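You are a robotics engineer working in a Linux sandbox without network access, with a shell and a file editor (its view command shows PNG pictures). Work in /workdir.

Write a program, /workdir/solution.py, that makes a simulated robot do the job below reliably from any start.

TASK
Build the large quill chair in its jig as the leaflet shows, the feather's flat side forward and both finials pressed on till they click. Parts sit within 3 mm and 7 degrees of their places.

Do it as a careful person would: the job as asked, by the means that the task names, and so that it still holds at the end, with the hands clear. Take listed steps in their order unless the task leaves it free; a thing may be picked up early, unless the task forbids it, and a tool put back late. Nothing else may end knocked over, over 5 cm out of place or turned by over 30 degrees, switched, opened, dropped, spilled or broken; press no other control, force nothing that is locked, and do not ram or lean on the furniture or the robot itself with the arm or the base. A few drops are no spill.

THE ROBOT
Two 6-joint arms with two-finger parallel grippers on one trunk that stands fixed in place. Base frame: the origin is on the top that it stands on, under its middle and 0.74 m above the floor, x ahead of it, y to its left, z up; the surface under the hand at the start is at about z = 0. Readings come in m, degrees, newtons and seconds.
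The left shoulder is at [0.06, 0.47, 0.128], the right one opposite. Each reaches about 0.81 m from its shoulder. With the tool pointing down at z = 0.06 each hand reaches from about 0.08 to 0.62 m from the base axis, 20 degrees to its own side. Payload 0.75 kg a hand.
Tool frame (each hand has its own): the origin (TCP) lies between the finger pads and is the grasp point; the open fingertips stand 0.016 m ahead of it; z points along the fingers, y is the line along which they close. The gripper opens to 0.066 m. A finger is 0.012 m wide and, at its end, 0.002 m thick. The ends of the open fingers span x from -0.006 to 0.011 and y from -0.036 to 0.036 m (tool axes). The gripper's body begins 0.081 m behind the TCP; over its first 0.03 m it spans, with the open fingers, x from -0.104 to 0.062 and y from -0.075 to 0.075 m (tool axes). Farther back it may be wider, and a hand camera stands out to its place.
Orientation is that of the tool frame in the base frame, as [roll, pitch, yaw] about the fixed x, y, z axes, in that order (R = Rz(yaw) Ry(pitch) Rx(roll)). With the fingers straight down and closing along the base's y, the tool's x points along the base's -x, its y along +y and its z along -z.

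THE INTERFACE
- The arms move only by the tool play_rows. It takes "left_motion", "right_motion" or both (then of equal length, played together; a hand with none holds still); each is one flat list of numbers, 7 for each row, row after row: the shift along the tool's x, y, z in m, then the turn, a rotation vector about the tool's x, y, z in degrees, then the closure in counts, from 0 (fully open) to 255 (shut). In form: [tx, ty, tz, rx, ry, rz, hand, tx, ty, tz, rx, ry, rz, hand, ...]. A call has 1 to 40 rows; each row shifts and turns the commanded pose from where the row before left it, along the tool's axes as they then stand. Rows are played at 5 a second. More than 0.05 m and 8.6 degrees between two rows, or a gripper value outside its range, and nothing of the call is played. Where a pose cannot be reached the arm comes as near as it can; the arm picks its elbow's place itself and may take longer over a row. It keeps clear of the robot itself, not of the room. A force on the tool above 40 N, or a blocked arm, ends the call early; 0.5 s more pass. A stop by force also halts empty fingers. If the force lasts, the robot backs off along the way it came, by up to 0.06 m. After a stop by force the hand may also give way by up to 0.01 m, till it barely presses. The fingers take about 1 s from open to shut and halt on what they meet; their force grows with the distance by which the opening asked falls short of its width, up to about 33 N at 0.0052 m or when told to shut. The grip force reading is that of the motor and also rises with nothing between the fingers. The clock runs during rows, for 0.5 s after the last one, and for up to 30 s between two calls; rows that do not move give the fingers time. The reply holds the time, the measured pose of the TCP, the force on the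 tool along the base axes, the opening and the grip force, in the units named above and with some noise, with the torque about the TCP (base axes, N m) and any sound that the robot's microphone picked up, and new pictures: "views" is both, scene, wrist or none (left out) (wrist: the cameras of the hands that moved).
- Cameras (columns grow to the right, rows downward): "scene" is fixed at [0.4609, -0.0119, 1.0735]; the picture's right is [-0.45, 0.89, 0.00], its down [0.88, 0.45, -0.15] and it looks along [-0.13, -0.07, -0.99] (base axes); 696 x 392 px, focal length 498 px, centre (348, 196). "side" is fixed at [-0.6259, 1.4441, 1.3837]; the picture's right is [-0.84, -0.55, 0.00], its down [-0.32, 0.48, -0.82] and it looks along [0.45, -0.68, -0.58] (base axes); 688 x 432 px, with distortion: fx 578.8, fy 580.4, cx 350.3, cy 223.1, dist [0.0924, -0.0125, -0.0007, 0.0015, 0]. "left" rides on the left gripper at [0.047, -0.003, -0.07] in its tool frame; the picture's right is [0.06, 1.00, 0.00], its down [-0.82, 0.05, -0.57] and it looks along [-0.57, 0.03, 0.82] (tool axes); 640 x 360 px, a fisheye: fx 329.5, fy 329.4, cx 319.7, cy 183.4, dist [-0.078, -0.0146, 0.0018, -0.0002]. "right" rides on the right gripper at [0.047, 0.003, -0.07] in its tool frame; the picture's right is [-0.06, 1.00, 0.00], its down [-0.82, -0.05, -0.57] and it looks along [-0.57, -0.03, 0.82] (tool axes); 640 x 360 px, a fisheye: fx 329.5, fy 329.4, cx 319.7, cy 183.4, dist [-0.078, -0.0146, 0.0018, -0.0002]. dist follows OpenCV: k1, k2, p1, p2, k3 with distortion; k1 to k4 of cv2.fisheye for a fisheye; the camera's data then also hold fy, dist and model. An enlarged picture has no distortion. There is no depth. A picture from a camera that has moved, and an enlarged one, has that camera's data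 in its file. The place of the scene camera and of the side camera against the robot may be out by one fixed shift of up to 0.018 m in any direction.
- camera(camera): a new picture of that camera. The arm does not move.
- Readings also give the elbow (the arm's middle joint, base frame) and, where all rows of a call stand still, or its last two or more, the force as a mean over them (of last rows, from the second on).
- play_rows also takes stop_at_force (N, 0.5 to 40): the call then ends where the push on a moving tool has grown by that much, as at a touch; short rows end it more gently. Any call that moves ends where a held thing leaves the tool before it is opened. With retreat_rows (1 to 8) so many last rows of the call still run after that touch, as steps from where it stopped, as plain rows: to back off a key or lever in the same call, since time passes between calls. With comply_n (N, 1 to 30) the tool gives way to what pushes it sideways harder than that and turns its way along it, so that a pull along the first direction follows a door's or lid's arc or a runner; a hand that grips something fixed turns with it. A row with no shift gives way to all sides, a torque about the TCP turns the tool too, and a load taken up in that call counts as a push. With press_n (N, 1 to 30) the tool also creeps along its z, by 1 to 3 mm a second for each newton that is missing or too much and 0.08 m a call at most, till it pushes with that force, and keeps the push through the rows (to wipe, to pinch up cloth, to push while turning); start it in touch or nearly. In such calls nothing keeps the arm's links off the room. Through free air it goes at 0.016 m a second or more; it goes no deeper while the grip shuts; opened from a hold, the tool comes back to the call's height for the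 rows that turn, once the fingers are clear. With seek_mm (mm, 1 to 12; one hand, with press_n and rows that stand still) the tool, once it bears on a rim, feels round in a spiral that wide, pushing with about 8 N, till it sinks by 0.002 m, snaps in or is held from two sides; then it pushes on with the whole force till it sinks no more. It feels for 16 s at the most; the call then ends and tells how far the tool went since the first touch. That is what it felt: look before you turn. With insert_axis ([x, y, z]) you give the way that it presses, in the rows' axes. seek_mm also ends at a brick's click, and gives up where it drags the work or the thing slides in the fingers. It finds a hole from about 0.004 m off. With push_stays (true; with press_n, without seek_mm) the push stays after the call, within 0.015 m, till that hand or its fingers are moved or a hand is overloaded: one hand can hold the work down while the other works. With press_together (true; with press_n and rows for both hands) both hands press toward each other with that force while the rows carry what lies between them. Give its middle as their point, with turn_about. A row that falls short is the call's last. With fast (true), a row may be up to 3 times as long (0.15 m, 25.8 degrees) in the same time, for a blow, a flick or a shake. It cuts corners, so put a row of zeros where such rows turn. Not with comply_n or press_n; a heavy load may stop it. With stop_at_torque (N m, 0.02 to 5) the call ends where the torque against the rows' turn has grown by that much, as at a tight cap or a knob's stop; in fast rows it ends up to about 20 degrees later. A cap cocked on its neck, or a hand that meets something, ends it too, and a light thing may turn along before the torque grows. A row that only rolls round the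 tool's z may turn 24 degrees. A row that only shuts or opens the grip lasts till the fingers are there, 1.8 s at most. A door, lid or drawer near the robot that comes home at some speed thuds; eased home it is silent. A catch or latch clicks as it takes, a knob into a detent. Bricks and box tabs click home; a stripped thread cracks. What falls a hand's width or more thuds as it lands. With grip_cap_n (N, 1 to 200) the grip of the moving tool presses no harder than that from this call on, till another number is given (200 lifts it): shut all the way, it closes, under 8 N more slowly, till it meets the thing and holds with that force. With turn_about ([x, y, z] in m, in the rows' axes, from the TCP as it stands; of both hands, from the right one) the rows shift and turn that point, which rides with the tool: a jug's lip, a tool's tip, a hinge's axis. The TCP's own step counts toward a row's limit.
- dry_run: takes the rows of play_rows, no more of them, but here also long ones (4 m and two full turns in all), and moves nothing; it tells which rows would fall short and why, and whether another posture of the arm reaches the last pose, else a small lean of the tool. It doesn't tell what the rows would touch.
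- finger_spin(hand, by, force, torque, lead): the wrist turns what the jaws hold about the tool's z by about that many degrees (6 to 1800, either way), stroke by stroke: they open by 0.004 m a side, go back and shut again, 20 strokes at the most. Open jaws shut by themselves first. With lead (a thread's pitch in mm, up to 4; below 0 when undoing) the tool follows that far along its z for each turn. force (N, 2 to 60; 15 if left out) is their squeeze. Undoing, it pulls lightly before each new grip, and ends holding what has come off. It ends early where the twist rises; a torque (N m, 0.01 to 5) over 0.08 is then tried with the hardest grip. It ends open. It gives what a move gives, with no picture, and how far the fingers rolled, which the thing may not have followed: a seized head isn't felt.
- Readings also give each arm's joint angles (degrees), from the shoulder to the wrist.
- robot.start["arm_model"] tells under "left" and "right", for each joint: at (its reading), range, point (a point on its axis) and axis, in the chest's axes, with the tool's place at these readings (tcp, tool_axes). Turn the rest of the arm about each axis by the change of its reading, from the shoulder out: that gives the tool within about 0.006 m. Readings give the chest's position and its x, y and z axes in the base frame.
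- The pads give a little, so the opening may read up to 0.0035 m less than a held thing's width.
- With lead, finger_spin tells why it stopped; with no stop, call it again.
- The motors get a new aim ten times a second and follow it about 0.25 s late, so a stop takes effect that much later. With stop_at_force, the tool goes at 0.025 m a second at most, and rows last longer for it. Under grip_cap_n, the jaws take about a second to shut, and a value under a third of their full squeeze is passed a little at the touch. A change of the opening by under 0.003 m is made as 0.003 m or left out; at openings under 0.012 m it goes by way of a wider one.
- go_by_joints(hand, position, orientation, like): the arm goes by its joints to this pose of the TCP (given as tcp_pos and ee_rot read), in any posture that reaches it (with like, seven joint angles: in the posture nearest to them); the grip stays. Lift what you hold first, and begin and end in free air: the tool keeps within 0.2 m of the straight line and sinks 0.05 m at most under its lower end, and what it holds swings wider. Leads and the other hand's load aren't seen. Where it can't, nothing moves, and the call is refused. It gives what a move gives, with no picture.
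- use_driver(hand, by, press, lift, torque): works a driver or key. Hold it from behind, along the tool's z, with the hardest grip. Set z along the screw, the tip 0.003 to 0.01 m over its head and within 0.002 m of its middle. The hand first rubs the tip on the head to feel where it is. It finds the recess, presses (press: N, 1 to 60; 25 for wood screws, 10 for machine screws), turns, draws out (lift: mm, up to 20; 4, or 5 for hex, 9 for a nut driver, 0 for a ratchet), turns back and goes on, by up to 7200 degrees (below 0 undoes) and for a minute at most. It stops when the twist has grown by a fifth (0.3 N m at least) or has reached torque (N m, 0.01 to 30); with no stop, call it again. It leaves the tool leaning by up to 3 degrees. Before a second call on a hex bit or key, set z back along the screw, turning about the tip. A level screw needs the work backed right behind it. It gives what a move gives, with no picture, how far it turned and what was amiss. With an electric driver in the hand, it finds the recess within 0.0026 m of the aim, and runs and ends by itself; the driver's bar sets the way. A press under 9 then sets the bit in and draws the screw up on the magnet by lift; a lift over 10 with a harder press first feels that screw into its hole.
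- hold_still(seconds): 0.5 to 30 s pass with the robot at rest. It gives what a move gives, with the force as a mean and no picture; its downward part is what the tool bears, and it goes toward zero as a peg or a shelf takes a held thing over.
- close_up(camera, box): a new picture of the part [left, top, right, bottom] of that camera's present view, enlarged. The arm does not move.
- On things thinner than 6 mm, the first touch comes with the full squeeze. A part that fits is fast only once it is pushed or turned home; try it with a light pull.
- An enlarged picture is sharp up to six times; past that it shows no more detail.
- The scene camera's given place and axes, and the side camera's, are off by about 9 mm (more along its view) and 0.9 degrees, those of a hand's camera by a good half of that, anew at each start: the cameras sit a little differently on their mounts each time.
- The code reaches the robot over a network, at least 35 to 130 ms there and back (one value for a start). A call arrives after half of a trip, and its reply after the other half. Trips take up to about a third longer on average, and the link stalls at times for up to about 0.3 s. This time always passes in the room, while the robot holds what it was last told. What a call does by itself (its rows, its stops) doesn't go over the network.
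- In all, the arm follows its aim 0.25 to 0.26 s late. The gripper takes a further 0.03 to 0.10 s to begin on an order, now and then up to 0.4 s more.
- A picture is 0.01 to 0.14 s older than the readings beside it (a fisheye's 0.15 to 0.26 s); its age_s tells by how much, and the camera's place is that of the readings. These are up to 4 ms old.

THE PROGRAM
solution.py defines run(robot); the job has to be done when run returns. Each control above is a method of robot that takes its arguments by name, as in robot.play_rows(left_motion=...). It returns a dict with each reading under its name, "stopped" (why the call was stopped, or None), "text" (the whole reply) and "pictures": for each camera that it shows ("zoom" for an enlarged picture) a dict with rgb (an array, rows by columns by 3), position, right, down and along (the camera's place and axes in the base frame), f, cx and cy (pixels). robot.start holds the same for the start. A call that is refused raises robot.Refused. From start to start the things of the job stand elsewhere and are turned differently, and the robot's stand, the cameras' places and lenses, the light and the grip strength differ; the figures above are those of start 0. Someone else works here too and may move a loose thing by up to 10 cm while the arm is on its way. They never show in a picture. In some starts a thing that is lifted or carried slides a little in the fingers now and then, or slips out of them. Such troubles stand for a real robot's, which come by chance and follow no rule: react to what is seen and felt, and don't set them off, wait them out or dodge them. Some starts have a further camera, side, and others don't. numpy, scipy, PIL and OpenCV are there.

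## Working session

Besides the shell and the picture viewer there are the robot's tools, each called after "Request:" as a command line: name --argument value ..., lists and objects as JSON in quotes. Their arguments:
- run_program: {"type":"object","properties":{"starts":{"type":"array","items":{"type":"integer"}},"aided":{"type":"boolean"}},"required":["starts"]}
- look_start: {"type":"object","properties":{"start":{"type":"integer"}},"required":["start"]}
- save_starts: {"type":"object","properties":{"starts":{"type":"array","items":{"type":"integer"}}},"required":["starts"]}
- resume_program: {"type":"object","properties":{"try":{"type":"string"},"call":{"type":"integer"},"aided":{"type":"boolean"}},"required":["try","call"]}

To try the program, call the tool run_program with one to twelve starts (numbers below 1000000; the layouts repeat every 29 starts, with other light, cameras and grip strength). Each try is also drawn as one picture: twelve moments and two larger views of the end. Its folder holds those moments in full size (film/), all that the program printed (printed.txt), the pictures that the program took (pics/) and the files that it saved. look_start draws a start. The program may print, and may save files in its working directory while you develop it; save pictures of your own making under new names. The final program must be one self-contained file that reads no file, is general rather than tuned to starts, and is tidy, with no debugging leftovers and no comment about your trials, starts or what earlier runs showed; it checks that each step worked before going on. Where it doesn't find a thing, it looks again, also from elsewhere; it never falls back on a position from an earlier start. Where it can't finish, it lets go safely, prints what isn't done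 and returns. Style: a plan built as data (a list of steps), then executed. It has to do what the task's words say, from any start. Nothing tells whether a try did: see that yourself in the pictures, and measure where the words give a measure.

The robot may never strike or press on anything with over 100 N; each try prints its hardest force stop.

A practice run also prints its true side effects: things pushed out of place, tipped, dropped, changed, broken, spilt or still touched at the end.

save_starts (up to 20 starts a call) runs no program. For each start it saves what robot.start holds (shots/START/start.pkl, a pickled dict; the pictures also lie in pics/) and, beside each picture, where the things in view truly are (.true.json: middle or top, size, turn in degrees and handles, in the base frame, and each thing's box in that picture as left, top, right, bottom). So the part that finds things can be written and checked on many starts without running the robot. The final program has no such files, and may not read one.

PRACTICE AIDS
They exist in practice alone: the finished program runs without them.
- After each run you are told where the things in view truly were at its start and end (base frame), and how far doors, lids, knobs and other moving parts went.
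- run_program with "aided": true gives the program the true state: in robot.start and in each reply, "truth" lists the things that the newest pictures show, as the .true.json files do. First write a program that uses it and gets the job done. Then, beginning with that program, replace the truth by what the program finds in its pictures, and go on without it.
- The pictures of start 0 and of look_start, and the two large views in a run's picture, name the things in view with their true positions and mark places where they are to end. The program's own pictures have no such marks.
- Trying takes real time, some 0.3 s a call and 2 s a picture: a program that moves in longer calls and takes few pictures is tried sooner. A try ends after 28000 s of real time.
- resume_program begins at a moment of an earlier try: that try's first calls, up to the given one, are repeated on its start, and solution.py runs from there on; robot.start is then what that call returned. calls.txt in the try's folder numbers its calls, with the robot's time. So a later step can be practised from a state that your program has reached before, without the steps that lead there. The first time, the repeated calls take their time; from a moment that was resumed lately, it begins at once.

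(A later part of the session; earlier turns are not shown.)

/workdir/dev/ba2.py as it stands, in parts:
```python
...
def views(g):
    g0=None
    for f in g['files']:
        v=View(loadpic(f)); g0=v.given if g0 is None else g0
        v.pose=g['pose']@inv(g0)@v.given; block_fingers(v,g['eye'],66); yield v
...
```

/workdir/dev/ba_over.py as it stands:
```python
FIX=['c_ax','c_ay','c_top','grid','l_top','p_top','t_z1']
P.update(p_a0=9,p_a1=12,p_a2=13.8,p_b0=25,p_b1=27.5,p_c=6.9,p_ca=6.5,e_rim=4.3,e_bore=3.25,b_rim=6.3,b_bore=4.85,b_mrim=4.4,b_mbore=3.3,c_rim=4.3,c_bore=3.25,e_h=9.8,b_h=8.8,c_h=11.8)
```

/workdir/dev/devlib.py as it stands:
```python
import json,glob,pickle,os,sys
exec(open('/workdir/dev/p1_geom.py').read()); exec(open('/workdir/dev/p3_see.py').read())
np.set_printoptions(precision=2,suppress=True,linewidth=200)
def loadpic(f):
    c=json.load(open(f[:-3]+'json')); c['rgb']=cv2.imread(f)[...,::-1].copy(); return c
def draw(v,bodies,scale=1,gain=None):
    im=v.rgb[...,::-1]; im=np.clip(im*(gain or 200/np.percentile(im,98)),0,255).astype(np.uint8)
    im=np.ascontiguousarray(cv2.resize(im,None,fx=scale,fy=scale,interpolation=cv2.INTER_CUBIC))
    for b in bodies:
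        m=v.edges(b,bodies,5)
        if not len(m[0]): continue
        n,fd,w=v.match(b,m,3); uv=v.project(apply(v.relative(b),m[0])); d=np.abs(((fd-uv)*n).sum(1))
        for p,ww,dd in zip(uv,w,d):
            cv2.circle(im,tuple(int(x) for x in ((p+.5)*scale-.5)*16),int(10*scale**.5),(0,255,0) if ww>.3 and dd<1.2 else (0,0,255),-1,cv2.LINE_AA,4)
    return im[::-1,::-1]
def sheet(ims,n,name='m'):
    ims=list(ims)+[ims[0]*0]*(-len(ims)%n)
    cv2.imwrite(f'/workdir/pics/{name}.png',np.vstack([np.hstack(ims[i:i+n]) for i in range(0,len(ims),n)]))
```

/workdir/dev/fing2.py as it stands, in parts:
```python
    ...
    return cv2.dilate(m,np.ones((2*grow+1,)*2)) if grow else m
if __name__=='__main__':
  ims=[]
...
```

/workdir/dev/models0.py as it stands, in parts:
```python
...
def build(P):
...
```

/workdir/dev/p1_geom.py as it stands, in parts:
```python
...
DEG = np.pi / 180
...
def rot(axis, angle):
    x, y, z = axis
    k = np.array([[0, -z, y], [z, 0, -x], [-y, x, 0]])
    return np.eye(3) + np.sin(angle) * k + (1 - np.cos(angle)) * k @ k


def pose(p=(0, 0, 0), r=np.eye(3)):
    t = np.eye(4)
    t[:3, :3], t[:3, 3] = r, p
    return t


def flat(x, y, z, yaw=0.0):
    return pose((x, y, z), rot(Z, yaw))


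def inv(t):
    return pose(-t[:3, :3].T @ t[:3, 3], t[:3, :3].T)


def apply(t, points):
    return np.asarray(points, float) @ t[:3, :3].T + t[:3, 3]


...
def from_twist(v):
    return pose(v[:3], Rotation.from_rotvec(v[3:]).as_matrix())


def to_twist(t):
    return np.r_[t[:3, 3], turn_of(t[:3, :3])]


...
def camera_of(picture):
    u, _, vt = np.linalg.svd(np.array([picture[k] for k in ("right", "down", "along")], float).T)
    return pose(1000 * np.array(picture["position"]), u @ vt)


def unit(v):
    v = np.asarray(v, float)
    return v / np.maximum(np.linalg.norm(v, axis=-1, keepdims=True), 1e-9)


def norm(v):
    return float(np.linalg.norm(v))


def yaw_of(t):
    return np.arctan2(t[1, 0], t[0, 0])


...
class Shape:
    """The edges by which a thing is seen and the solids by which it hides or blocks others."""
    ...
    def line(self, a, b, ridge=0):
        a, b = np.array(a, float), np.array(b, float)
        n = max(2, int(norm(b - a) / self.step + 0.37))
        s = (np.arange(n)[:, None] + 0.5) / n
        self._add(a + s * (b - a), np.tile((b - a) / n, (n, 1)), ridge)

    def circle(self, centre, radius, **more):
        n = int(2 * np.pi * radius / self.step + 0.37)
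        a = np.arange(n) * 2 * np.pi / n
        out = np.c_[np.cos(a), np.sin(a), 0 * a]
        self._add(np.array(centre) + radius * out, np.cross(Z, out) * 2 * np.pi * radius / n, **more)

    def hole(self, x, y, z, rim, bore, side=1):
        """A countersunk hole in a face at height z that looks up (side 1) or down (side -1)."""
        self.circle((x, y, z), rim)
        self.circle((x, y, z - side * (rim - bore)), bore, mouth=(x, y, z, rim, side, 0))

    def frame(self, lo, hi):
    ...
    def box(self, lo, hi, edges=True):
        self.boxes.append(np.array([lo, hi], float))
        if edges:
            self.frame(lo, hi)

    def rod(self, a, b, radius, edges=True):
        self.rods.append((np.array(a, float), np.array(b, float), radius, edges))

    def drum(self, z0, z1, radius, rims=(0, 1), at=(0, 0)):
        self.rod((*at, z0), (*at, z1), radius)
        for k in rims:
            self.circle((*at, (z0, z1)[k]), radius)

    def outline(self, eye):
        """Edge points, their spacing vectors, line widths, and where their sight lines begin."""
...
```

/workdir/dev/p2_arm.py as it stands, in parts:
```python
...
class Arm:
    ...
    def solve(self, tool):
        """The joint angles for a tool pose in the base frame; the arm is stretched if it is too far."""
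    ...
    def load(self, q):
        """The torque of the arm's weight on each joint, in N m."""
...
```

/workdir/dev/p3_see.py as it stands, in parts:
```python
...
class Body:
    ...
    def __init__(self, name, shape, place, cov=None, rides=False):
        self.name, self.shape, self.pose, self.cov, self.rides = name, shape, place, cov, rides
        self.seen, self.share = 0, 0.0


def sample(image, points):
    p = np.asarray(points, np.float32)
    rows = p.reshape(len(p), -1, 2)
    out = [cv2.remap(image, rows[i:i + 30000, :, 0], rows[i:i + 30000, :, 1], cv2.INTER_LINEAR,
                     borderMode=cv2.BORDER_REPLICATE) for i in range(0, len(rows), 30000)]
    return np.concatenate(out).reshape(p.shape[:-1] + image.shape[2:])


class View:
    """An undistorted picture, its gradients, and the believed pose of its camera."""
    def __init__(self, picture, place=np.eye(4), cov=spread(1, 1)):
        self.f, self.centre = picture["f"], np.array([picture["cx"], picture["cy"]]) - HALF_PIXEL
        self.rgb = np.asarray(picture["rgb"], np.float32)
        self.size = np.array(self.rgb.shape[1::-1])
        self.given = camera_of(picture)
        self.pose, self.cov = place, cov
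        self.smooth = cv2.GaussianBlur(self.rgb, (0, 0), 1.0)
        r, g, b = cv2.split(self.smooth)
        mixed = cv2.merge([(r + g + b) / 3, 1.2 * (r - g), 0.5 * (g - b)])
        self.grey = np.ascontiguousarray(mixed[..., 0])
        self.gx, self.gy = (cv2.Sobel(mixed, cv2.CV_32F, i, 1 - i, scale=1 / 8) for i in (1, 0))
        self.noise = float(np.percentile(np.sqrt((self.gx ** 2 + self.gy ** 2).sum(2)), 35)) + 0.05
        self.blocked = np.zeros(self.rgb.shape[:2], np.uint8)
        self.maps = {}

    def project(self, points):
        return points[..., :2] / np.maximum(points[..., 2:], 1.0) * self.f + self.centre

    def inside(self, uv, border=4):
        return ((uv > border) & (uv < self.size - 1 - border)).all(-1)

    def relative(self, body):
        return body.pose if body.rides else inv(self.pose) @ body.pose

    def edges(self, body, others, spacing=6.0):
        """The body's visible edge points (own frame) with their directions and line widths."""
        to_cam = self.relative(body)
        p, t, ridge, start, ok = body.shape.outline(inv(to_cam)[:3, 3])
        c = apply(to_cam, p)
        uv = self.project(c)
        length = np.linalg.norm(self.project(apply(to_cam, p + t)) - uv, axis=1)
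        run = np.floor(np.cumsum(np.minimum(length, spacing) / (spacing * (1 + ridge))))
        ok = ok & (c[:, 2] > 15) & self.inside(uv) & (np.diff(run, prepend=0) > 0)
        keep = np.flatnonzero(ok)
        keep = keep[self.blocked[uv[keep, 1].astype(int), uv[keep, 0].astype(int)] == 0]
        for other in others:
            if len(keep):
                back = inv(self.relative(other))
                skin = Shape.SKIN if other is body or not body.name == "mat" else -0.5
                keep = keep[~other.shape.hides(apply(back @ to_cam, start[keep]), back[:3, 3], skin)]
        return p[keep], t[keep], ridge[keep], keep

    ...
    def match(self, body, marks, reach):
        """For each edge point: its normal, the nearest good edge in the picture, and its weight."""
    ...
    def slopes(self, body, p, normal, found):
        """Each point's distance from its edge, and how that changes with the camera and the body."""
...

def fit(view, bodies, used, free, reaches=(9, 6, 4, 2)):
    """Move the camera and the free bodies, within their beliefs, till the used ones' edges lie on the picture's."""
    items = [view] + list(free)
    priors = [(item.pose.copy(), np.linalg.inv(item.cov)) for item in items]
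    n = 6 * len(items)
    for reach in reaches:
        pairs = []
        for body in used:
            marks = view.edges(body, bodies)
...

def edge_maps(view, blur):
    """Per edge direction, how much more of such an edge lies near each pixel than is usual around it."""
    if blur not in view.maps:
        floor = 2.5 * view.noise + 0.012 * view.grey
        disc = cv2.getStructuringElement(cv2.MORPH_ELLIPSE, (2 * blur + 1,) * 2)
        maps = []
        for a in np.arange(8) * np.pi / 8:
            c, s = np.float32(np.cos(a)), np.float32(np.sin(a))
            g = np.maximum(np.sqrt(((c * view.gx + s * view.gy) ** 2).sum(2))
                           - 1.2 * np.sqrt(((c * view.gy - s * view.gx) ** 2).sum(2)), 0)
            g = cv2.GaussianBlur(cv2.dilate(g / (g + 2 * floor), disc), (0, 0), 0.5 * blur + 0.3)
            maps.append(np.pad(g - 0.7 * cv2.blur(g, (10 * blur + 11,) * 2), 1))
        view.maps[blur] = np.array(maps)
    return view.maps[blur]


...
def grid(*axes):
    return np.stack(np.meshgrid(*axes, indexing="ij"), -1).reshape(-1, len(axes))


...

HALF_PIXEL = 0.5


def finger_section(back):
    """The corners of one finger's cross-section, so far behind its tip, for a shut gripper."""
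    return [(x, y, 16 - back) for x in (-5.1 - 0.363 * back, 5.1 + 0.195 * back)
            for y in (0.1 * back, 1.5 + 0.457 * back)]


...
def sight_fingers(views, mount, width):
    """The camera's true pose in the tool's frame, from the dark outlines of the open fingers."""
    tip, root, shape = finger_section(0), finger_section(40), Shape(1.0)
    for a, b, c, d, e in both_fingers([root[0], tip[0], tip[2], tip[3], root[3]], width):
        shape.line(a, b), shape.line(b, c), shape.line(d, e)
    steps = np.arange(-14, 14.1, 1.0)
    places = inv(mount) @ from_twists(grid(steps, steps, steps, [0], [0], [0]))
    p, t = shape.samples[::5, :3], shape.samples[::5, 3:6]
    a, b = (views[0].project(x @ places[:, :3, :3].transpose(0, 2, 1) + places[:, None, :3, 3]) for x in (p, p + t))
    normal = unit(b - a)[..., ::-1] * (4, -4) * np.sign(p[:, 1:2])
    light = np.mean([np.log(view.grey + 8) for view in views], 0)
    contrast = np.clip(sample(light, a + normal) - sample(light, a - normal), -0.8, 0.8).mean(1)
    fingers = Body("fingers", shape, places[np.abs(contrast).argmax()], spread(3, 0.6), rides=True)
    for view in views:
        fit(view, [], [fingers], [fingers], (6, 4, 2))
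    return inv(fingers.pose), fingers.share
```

View /workdir/pics/m.png

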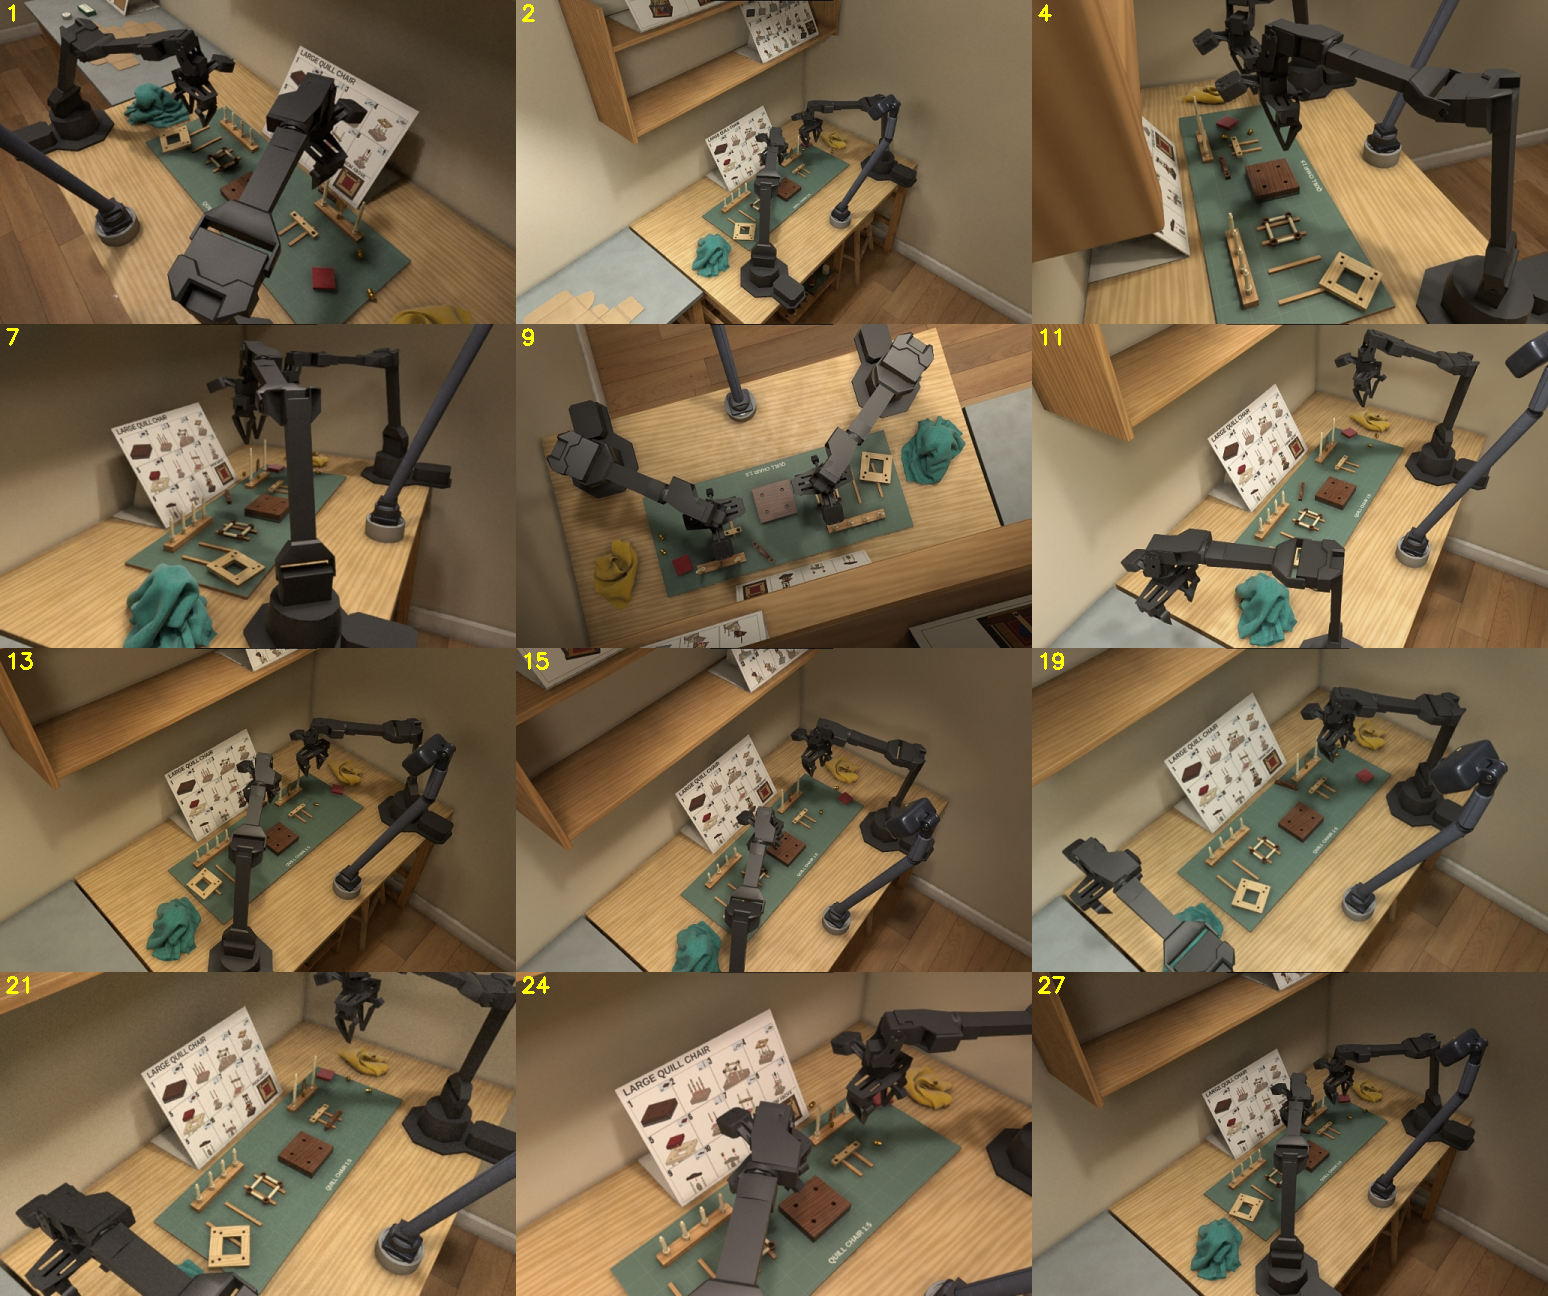

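```bash
cd /workdir/dev; python -c "
from devlib import *
fs=sorted(glob.glob('../runs/011_start29/pics/*zoom.png'))
def ray(i,u,v):
    p=loadpic(fs[i]); C=camera_of(p); return C[:3,3],unit(C[:3,:3]@[(640-u*1.6-p['cx'])/p['f'],(640-v*1.6-p['cy'])/p['f'],1])
def sray(s,u,v,k=1,n='side'):
    p=loadpic(f'../shots/{s}/pics/000_{n}.png'); C=camera_of(p); x=np.array([(u*k-p['cx'])/p['f'],(v*k-p['cy'])/p['f']]); x=x/(1+p.get('dist',[0])[0]*(x@x)); return C[:3,3],unit(C[:3,:3]@[*x,1])
def tri(*R):
    A=sum(np.eye(3)-np.outer(d,d) for o,d in R); return np.linalg.solve(A,sum((np.eye(3)-np.outer(d,d))@o for o,d in R))-[360,-80,0]
def gnd(r,z=0): return r[0]+r[1]*(z-r[0][2])/r[1][2]-[360,-80,0]
print('tr',tri(ray(80,269,170),ray(59,267,111),sray(0,305,145)))
print('tl',tri(ray(81,214,188),sray(0,232,190)))
print('br',gnd(ray(59,253,348),5),'bl',gnd(ray(81,174,302),5))
print('shelf',tri(ray(81,90,88),sray(0,178,165)),tri(sray(2,115,141,4/3),sray(0,178,165),sray(11,99,116,4/3),sray(13,55,140,4/3)))
print('corner',gnd(sray(11,285,64,4/3)),gnd(sray(13,308,100,4/3)))
"
```

```text
tr [ 322.76 -123.53  271.7 ]
tl [330.85 288.52 279.64]
br [ 188.23 -119.75    5.  ] bl [221.41 336.85   5.  ]
shelf [153.55 633.86 604.72] [-87.33 807.8  768.72]
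corner [ 373.98 -739.45    0.  ] [ 259.99 -446.29    0.  ]
```

```bash
cd /workdir/dev; cat > top.py <<'EOF'
from devlib import *
Y0={}
for l in open('../tab.txt'):
    if "'weighted chair jig', [" in l: Y0[int(l.split()[0])]=eval(l.split("jig', ")[1].split(']')[0]+']')[1]*1000
if __name__=='__main__':
  ims=[]
  for s in range(29):
    best=None
    for n in('scene','side'):
        p=loadpic(f'../shots/{s}/pics/000_{n}.png'); C=camera_of(p)
        g=np.stack(np.meshgrid(np.arange(260,100,-2.),np.arange(500,-500,-2.),[0],indexing='ij'),-1)[:,:,0]+[360,Y0[s],0]
        c=apply(inv(C),g); x=c[...,:2]/c[...,2:]; x=x*(1+p.get('dist',[0])[0]*(x*x).sum(-1,keepdims=True)); uv=(x*p['f']+[p['cx'],p['cy']]).astype('f4')
        im=cv2.remap(p['rgb'][...,::-1].copy(),uv[...,0],uv[...,1],cv2.INTER_LINEAR); sc=(im.min(2)>110).sum()*(1 if n=='scene' else .3)
        if best is None or sc>best[0]: best=(sc,im)
    im=best[1]; cv2.putText(im,f'{s} {Y0[s]:.0f}',(5,20),0,.5,(0,255,255),2)
    for y in range(-400,401,100): cv2.line(im,((500-y)//2,30),((500-y)//2,50),(0,0,255),1)
    cv2.line(im,(0,40),(500,40),(0,0,255),1); ims.append(im)
  sheet(ims,3)
EOF
python top.py; sed -n '/== arched/,/== drop/p;/== brass/,$p' ../tab.txt | tr -s ' ' | sed 's/ z\[[^]]*\]//g' | paste -sd';' 
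```

```text
== arched crest rail;0 [ 5 -170 28] y-90 t0;1 [ 183 -149 20] y96 t0;2 [102 40 20] y-99 t0;3 [ 5 -170 28] y-90 t0;4 [104 -97 20] y-88 t0;5 [160 -69 20] y80 t0;6 [ 5 -170 28] y-90 t0;7 [161 -34 20] y-56 t0;8 [129 -70 20] y48 t0;9 [143 -78 20] y30 t0;10 [ 5 -170 28] y-90 t0;11 [116 46 20] y112 t0;12 [ 97 -166 20] y84 t0;13 [182 -69 20] y93 t0;14 [ 22 -147 28] y94 t0;15 [136 -4 20] y-55 t0;16 [ 5 -170 28] y-90 t0;17 [ 5 -170 28] y-90 t0;18 [123 -47 20] y75 t0;19 [ 150 -102 20] y-164 t0;20 [147 66 20] y-43 t0;21 [ 5 -170 28] y-90 t0;22 [148 -26 20] y158 t0;23 [132 -51 20] y-33 t0;24 [117 -79 20] y-68 t0;25 [ 5 -170 28] y-90 t0;26 [181 -22 20] y-94 t0;27 [131 -94 20] y-150 t0;28 [110 -4 20] y54 t0;29 [ 5 -170 28] y-90 t0;30 [ 183 -149 20] y96 t0;31 [102 40 20] y-99 t0;32 [ 5 -170 28] y-90 t0;58 [ 5 -170 28] y-90 t0;== drop-in seat pad;== brass finial;0 [ 7 -386 17] y129 t86 | [ 16 -298 17] y-106 t86;1 [ 48 -398 17] y74 t86 | [ 105 -317 17] y-21 t86;2 [ 15 -428 7] y-147 t87 | [ 143 -323 17] y-56 t86;3 [ 47 -429 7] y25 t86 | [ 26 -276 17] y-145 t86;4 [ -2 -240 17] y-19 t86 | [ 78 -239 17] y89 t86;5 [ 2 -276 17] y-71 t86 | [ 86 -269 17] y-67 t86;6 [ 90 -324 17] y-148 t86 | [ 60 -313 17] y3 t86;7 [ -25 -371 17] y89 t86 | [ 224 -269 7] y0 t86;8 [ 60 -393 17] y32 t86 | [ 96 -363 17] y-84 t86;9 [ 58 -376 17] y142 t86 | [ 14 -370 17] y133 t86;10 [ 23 -342 17] y131 t86 | [ 185 -229 17] y-120 t86;11 [ 5 -429 7] y-136 t87 | [ 2 -339 17] y112 t86;12 [ -54 -387 17] y-166 t86 | [ 102 -294 17] y-113 t86;13 [ 183 -264 17] y173 t86 | [ 25 -257 17] y149 t86;14 [ -7 -398 17] y98 t86 | [ 99 -351 17] y-91 t86;15 [ 29 -417 7] y-56 t87 | [ -1 -248 17] y-136 t86;16 [ 3 -445 7] y119 t87 | [ 194 -270 17] y-134 t87;17 [ 62 -411 7] y-152 t86 | [ -21 -396 17] y-66 t86;18 [ 146 -354 17] y-39 t86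 | [ 103 -281 17] y-41 t86;19 [ 113 -389 17] y-117 t86 | [ 94 -346 17] y-5 t86;20 [ 96 -387 17] y-166 t86 | [ 19 -270 17] y97 t86;21 [ 67 -387 17] y51 t86 | [ -17 -370 17] y-41 t86;22 [ 179 -348 17] y-86 t86 | [ 29 -258 17] y108 t86;23 [ -51 -371 17] y33 t86 | [ 93 -311 17] y137 t86;24 [ 26 -255 17] y143 t86 | [ 242 -244 7] y-4 t86;25 [ 64 -392 17] y-66 t86 | [ -43 -227 17] y-179 t86;26 [ 28 -305 17] y-54 t86 | [ 77 -262 17] y-175 t86;27 [ -13 -385 17] y170 t86 | [ 18 -302 17] y126 t86;28 [ -29 -383 17] y107 t86 | [ 185 -249 17] y-154 t86;29 [ 7 -386 17] y129 t86 | [ 16 -298 17] y-106 t86;30 [ 48 -397 17] y74 t86 | [ 106 -316 17] y-21 t86;31 [ 15 -428 7] y-147 t87 | [ 143 -323 17] y-56 t86;32 [ 47 -428 7] y25 t86 | [ 26 -276 17] y-145 t86;58 [ 7 -386 17] y129 t86 | [ 16 -298 17] y-106 t86
```

View /workdir/pics/m.png

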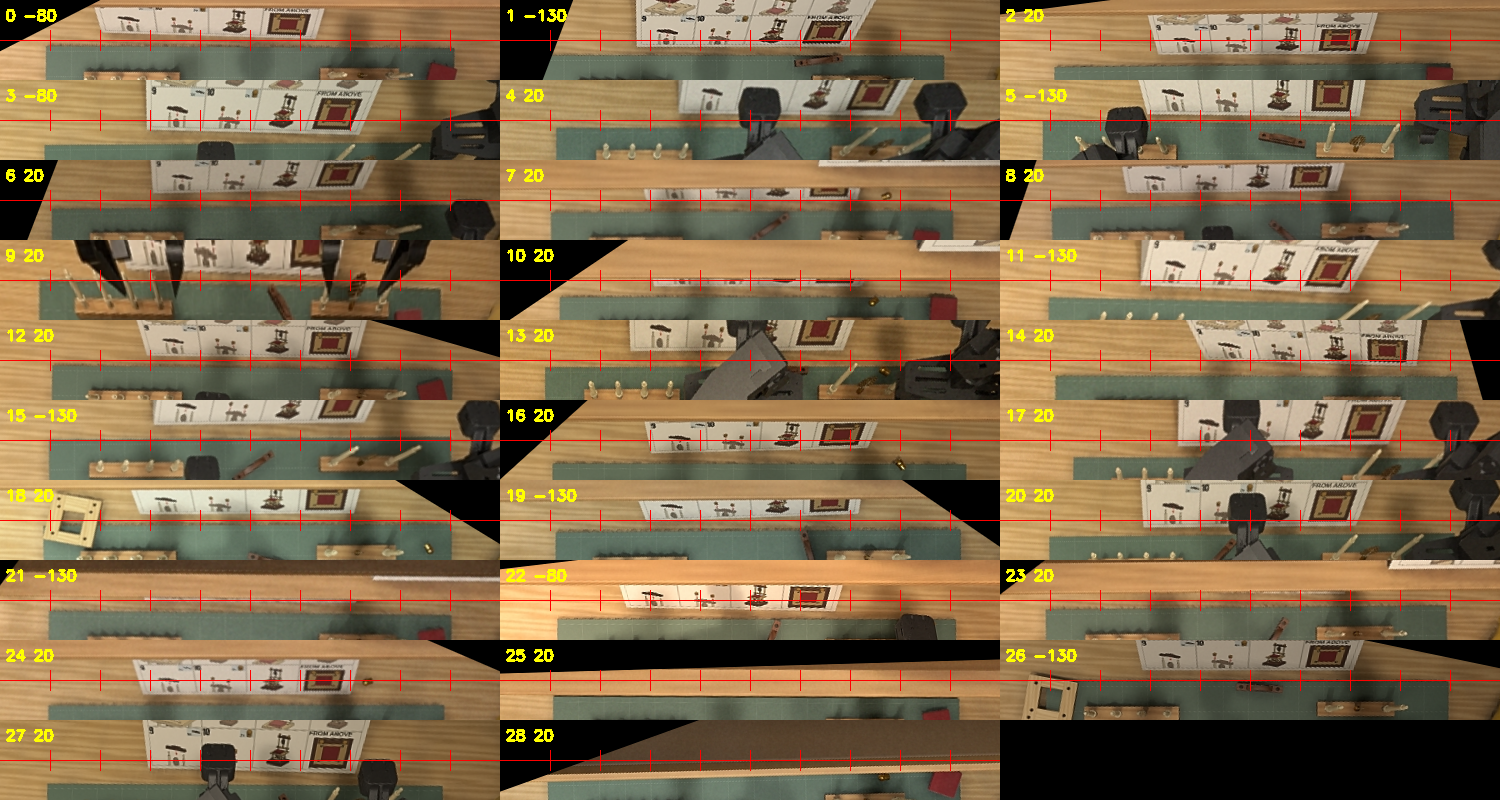

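```bash
cd /workdir/dev
cat > p4_parts.py <<'EOF'
# ---------------------------------------------------------------- the kit
# The mat's frame: origin under its middle on the table, x away from the robot, y to the left.
# A part's frame: origin in its underside, z up and x to the chair's back as it is built in.

MAT = 10.0
LEG_HOLES = [(27, -32), (-27, -32), (27, 32), (-27, 32)]
POST_HOLES = [(42, 36), (42, -36)]


def board_shape():
    s = Shape(2.0)
    s.box((-160, -400, -20), (160, 400, MAT), edges=False)
    corners = [(x * 159.7, y * 399.7, MAT + 0.25) for x, y in ((1, 1), (1, -1), (-1, -1), (-1, 1))]
    for a, b in zip(corners, np.roll(corners, 1, 0)):
        s.line(a, b)
    for x in np.arange(-150, 151, 50) - 0.4:
        s.line((x, -395, MAT + 0.25), (x, 395, MAT + 0.25), ridge=1)
    for y in np.arange(-350, 351, 50) - 0.4:
        s.line((-155, y, MAT + 0.25), (155, y, MAT + 0.25), ridge=1)
    s.box((81, 136, MAT + 0.25), (109, 320, 28))
    s.box((91, -288, MAT + 0.25), (119, -136, 22))
    for front, back, sides in ((-66, 46, (259, 331)), (-60, 40, (143, 187)), (-48, 38, (-190, -150))):
        for y in sides:
            s.box((front, y - 3.95, MAT + 0.25), (back, y + 3.95, 18))
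    return s


def room_shape():
    """The table, the walls, the shelf, the leaning leaflet and the cloths beside the mat."""
    s = Shape()
    s.box((-900, -1200, -99), (900, 1200, 0), edges=False)
    s.box((330, -1200, 0), (900, 1200, 900), edges=False)
    s.box((120, -1200, 560), (900, 1200, 900), edges=False)
    for z in range(0, 290, 20):
        s.box((182 + 0.48 * z, -220, z), (330, 305, z + 20), edges=False)
    s.box((-150, 470, 0), (40, 640, 65), edges=False)
    s.box((-60, -580, 0), (160, -490, 30), edges=False)
    return s


def part_shape(kind):
    s = Shape(0.5)
    if kind == "jig":
        s.box((-55, -60, 0.25), (55, 60, 26))
        for x, y in LEG_HOLES:
            s.hole(x, y, 26, 5.92, 4.74)
    elif kind == "leg":
        s.drum(1, 32.5, 4.48, rims=(0,))
        s.drum(32.5, 35, 7), s.drum(35, 78, 4.48), s.drum(78, 86, 3, rims=(0,)), s.circle((0, 0, 87), 2)
    elif kind == "post":
        s.drum(1, 9, 3, rims=(0,)), s.drum(9, 12, 6.32), s.drum(14, 25.5, 4.48, rims=(0,))
        s.rod((0, 0, 11), (0, 0, 14), 4.8, edges=False)
        s.drum(25.5, 28, 7), s.drum(28, 113, 4.48), s.drum(113, 132, 3, rims=(0,)), s.circle((0, 0, 133), 2)
    elif kind == "stretcher":
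        for x, y in LEG_HOLES:
            s.drum(0, 9, 8.87, at=(x, y)), s.hole(x, y, 9, 6.3, 4.84)
        for k in (1, -1):
            s.rod((27 * k, -24, 4.5), (27 * k, 24, 4.5), 4), s.rod((-19, 32 * k, 4.5), (19, 32 * k, 4.5), 4)
    elif kind == "seat":
        s.frame((-41, -48, 0), (51, 48, 10)), s.frame((-22, -22, 0), (22, 22, 10))
        for lo, hi in (((-41, -48), (-22, 48)), ((22, -48), (51, 48)), ((-41, -48), (51, -22)), ((-41, 22), (51, 48))):
            s.box((*lo, 0), (*hi, 10), edges=False)
        for x, y in LEG_HOLES + POST_HOLES:
            s.hole(x, y, 10, 4.2, 3.25)
    elif kind == "pad":
        s.box((-21.2, -21.2, 0), (21.2, 21.2, 7))
        s.box((-26, -22.5, 9.5), (26, 22.5, 14.5), edges=False)
        s.box((-22.5, -26, 9.5), (22.5, 26, 14.5), edges=False)
        s.box((-22.5, -22.5, 6), (22.5, 22.5, 18), edges=False)
        corners = 22.5 * np.array([(1, 1), (1, -1), (-1, -1), (-1, 1)])
        for a, b in zip(corners, np.roll(corners, 1, 0)):
            s.rod((*a, 9.5), (*b, 9.5), 3.5), s.rod((*a, 14.5), (*b, 14.5), 3.5), s.rod((*a, 9.5), (*a, 14.5), 3.5)
    elif kind == "rail":
        s.box((-8, -46, 0), (8, 46, 9))
        s.hole(0, 0, 9, 4.4, 3.25), s.hole(0, 36, 9, 5.95, 4.8), s.hole(0, -36, 9, 5.95, 4.8)
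    elif kind == "crest":
        s.box((-6.5, -46, 0), (6.5, 46, 12))
        s.box((-5, -26, 11), (5, 26, 15), edges=False), s.box((-5, -17, 11), (5, 17, 20), edges=False)
        s.hole(0, 36, 12, 4.1, 3.25), s.hole(0, -36, 12, 4.1, 3.25)
    elif kind == "feather":
        s.drum(1, 9, 3, rims=(0,)), s.drum(9, 23, 4.95, rims=(0,))
        s.box((-0.6, -11, 40), (0.6, 15, 78), edges=False)
    elif kind == "finial":
        s.drum(0, 8, 6.44), s.circle((0, 0, 0), 4.1)
        s.balls.append((np.array([0, 0, 12.8]), 7.43))
    return s


# Per kind: how often it looks the same in one turn about z, and where it may be gripped
# (point, direction of the gripped stretch in degrees, width, leans of the tool in degrees).
FLAT, STEEP = range(-40, 41, 10), [*range(-60, -29, 10), *range(20, 61, 10)]
KINDS = {
    "jig": (2, []),
    "leg": (24, [((0, 0, z), 0, 9, STEEP) for z in (50, 60)]),
    "post": (24, [((0, 0, z), 0, 9, STEEP) for z in (48, 60)]),
    "stretcher": (2, [((0, y, 4.5), 0, 8, FLAT) for y in (32, -32)] + [((x, 0, 4.5), 90, 8, FLAT) for x in (27, -27)]),
    "seat": (1, [((x, 0, 5), a, w, FLAT) for x, w in ((-31.5, 19), (36.5, 29)) for a in (90, -90)]
             + [((0, y, 5), a, 26, FLAT) for y in (35, -35) for a in (0, 180)]),
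    "pad": (4, [((0, 0, 13), 0, 52, FLAT)]),
    "rail": (2, [((0, 0, 4.5), 90, 16, FLAT)]),
    "crest": (2, [((0, 0, 7), 90, 13, FLAT)]),
    "feather": (1, [((0, 0, 17), a, 10, (40, 50, -50)) for a in (0, 15, -15, 30)]),
    "finial": (24, [((0, 0, 10), 0, 15, [*range(-90, 91, 10)])]),
}


class Part(Body):
    """A part of the kit; its pose is None while it is not known."""

    def __init__(self, kind, place=None, cov=None):
        super().__init__(kind, part_shape(kind), place, cov)
        self.turns, self.handles = KINDS[kind]
        self.built = False
        points = np.vstack([self.shape.outline(500 * eye)[0] for eye in (X, Y, Z)]
                           + [grid(*np.linspace(lo, hi, 5).T) for lo, hi in self.shape.boxes])
        self.hull = points[np.unique(np.rint(points / 5), axis=0, return_index=True)[1]]
        self.middle = (self.hull.min(0) + self.hull.max(0)) / 2
        self.radius = np.linalg.norm(self.hull - self.middle, axis=1).max()

    def centre(self):
        return apply(self.pose, self.middle)

    def twins(self, place):
        """The poses that cannot be told from this one."""
        return [place @ flat(0, 0, 0, 2 * np.pi * k / self.turns) for k in range(self.turns)]


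EOF
python - <<'EOF'
s=open('/workdir/dev/p3_see.py').read()
a=s.index('def fit('); b=s.index('def edge_maps')
s=s[:a]+'''def fit(views, bodies, used, free, reaches=(9, 6, 4, 2)):
    """Move the views' common camera and the free bodies, within their beliefs, till the used
    bodies' edges lie on those in the pictures."""
    items = [views[0]] + list(free)
    priors = [(item.pose.copy(), np.linalg.inv(item.cov)) for item in items]
    n = 6 * len(items)
    for reach in reaches:
        pairs = []
        for view in views if reach < 9 else views[:1]:
            view.pose = views[0].pose
            for body in used:
                marks = view.edges(body, bodies)
                if len(marks[0]):
                    pairs.append((view, body, marks[0], *view.match(body, marks, int(reach * view.zoom))))
        for _ in range(4):
            h, g = np.zeros((n, n)), np.zeros(n)
            for k, (item, (start, info)) in enumerate(zip(items, priors)):
                span = slice(6 * k, 6 * k + 6)
                h[span, span] = info
                g[span] = -info @ to_twist(inv(start) @ item.pose)
            for body in used:
                body.seen = body.matched = 0
            for view, body, p, normal, found, strength in pairs:
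                view.pose = views[0].pose
                miss, by_camera, by_body = view.slopes(body, p, normal, found)
                j = np.zeros((len(p), n))
                j[:, :6] = by_camera
                if body in free:
                    k = items.index(body)
                    j[:, 6 * k:6 * k + 6] = by_body
                off = miss / view.zoom
                w = strength / (1 + (off / (0.45 * reach)) ** 2) ** 2 / ((1.2 + 0.1 * reach) * view.zoom) ** 2
                h += j.T @ (j * w[:, None])
                g += j.T @ (w * miss)
                body.seen += len(p)
                body.matched += float(np.sum(np.minimum(2 * strength, 1) / (1 + (off / 1.3) ** 4)))
            step = np.linalg.solve(h, g)
            for k, item in enumerate(items):
                item.pose = item.pose @ from_twist(step[6 * k:6 * k + 6])
    cov = np.linalg.inv(h)
    for k, item in enumerate(items):
        item.cov = cov[6 * k:6 * k + 6, 6 * k:6 * k + 6]
    for view in views:
        view.pose = views[0].pose


'''+s[b:]
s=s.replace('''        self.seen, self.share = 0, 0.0
''','''        self.seen = self.matched = 0

    def share(self):
        """The part of its edges that the latest fit found in the picture."""
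        return self.matched / (self.seen + 2)
''')
s=s.replace('''        self.pose, self.cov = place, cov
        self.smooth''','''        self.pose, self.cov, self.zoom = place, cov, max(1.0, self.f / 420) ** 0.55
        self.smooth''')
s=s.replace("fit(view, [], [fingers], [fingers], (6, 4, 2))","fit([view], [], [fingers], [fingers], (6, 4, 2))").replace("fingers.share\n","fingers.share()\n")
s=s.replace(''' - HALF_PIXEL''',' - 0.5').replace('HALF_PIXEL = 0.5\n\n\n','')
s=s.replace('''            if len(keep):
                back = inv(self.relative(other))
                skin = Shape.SKIN if other is body or not body.name == "mat" else -0.5
''','''            if len(keep):
                back = inv(self.relative(other))
                skin = -0.5 if body.name == "mat" and other is not body else Shape.SKIN
''')
open('/workdir/dev/p3_see.py','w').write(s)
EOF
cat > p5a_mat.py <<'EOF'
def find_mat(pictures):
    """The mat's pose in the robot's base frame, roughly, from the green area in fixed cameras' pictures."""
    cell = 5.0
    ground = grid(np.arange(0, 800, cell), np.arange(-750, 750, cell), [MAT])
    votes = np.zeros(len(ground), np.float32)
    for picture in pictures:
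        view = View(picture)
        uv = view.project(apply(inv(view.given), ground))
        r, g, b = sample(view.smooth, uv[:, None])[:, 0].T + 4
        bright = view.inside(uv) & (r + g + b > 0.35 * np.median(view.grey) * 3)
        votes += bright * ((g > 1.06 * r) * (g < 1.75 * r) * 1.0 - 0.6 * (r > 1.15 * g) * (g > 1.2 * b))
    votes = votes.reshape(160, 300)
    best = (-np.inf,)
    for yaw in np.arange(-24, 25, 1.0) * DEG:
        x, y, _ = np.abs(grid(*[np.arange(-90, 91) * cell] * 2, [0]) @ rot(Z, yaw)).T
        sheet = ((x < 160) & (y < 400)).reshape(181, 181).astype(np.float32)
        score = cv2.filter2D(votes, -1, sheet, borderType=cv2.BORDER_CONSTANT)
        best = max(best, (score.max(), yaw, score.argmax()))
    return flat(*ground[best[2], :2], 0, best[1])


EOF
cat > devlib.py <<'EOF'
import json,glob,pickle,os,sys,time
for _f in sorted(glob.glob('/workdir/dev/p[0-9]*.py')): exec(compile(open(_f).read(),_f,'exec'))
np.set_printoptions(precision=2,suppress=True,linewidth=200)
def loadpic(f):
    c=json.load(open(f[:-3]+'json')); c['rgb']=cv2.imread(f)[...,::-1].copy(); return c
exec(open('/workdir/dev/draw.py').read())
def sheet(ims,n,name='m'):
    ims=list(ims)+[ims[0]*0]*(-len(ims)%n)
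    cv2.imwrite(f'/workdir/pics/{name}.png',np.vstack([np.hstack(ims[i:i+n]) for i in range(0,len(ims),n)]))
EOF
cat > draw.py <<'EOF'
def draw(v,bodies,scale=1,gain=None):
    im=v.rgb[...,::-1]; im=np.clip(255*(im/np.percentile(im,99))**.75,0,255).astype(np.uint8)
    im=np.ascontiguousarray(cv2.resize(im,None,fx=scale,fy=scale,interpolation=cv2.INTER_CUBIC))
    for b in bodies:
        m=v.edges(b,bodies,5)
        if not len(m[0]): continue
        n,fd,w=v.match(b,m,3); uv=v.project(apply(v.relative(b),m[0])); d=np.abs(((fd-uv)*n).sum(1))
        for p,ww,dd in zip(uv,w,d):
            cv2.circle(im,tuple(int(x) for x in ((p+.5)*scale-.5)*16),int(16*scale**.5),(0,255,0) if ww>.3 and dd<1.2*v.zoom else (255,0,255),-1,cv2.LINE_AA,4)
    return np.ascontiguousarray(im[::-1,::-1])
EOF
python -c "
from devlib import *
from top import Y0
for s in Y0:
    d=pickle.load(open(f'../shots/{s}/start.pkl','rb')); T=find_mat([d['pictures']['scene']]); print(s,(T[:2,3]-[360,Y0[s]]).astype(int),round(yaw_of(T)/DEG),end=' | ')
"
```

```text
0 [5 5] 0 | 1 [-10  20] 0 | 2 [-25  -5] 0 | 3 [-30   5] 1 | 4 [  0 -15] -1 | 5 [10 10] -1 | 6 [5 0] 0 | 7 [ 0 -5] 0 | 8 [10 -5] 0 | 9 [ 5 20] 0 | 10 [-10 -15] 0 | 11 [-25  10] -1 | 12 [5 0] 0 | 13 [0 5] 0 | 14 [-10 -15] 0 | 15 [20  5] 0 | 16 [-30 -10] -1 | 17 [-20 -45] 0 | 18 [10  5] 1 | 19 [  0 -15] 1 | 20 [-15   0] 1 | 21 [-5  5] 0 | 22 [ 15 825] -24 | 23 [ 5 10] 0 | 24 [-25   5] 0 | 25 [-10 -10] 0 | 26 [20  5] 0 | 27 [-30   5] 0 | 28 [-15  -5] 1 | 29 [ 0 20] 0 | 30 [5 0] 0 | 31 [-10 -10] 0 | 32 [ 60 -50] 1 | 58 [  5 -35] 0 | 
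```

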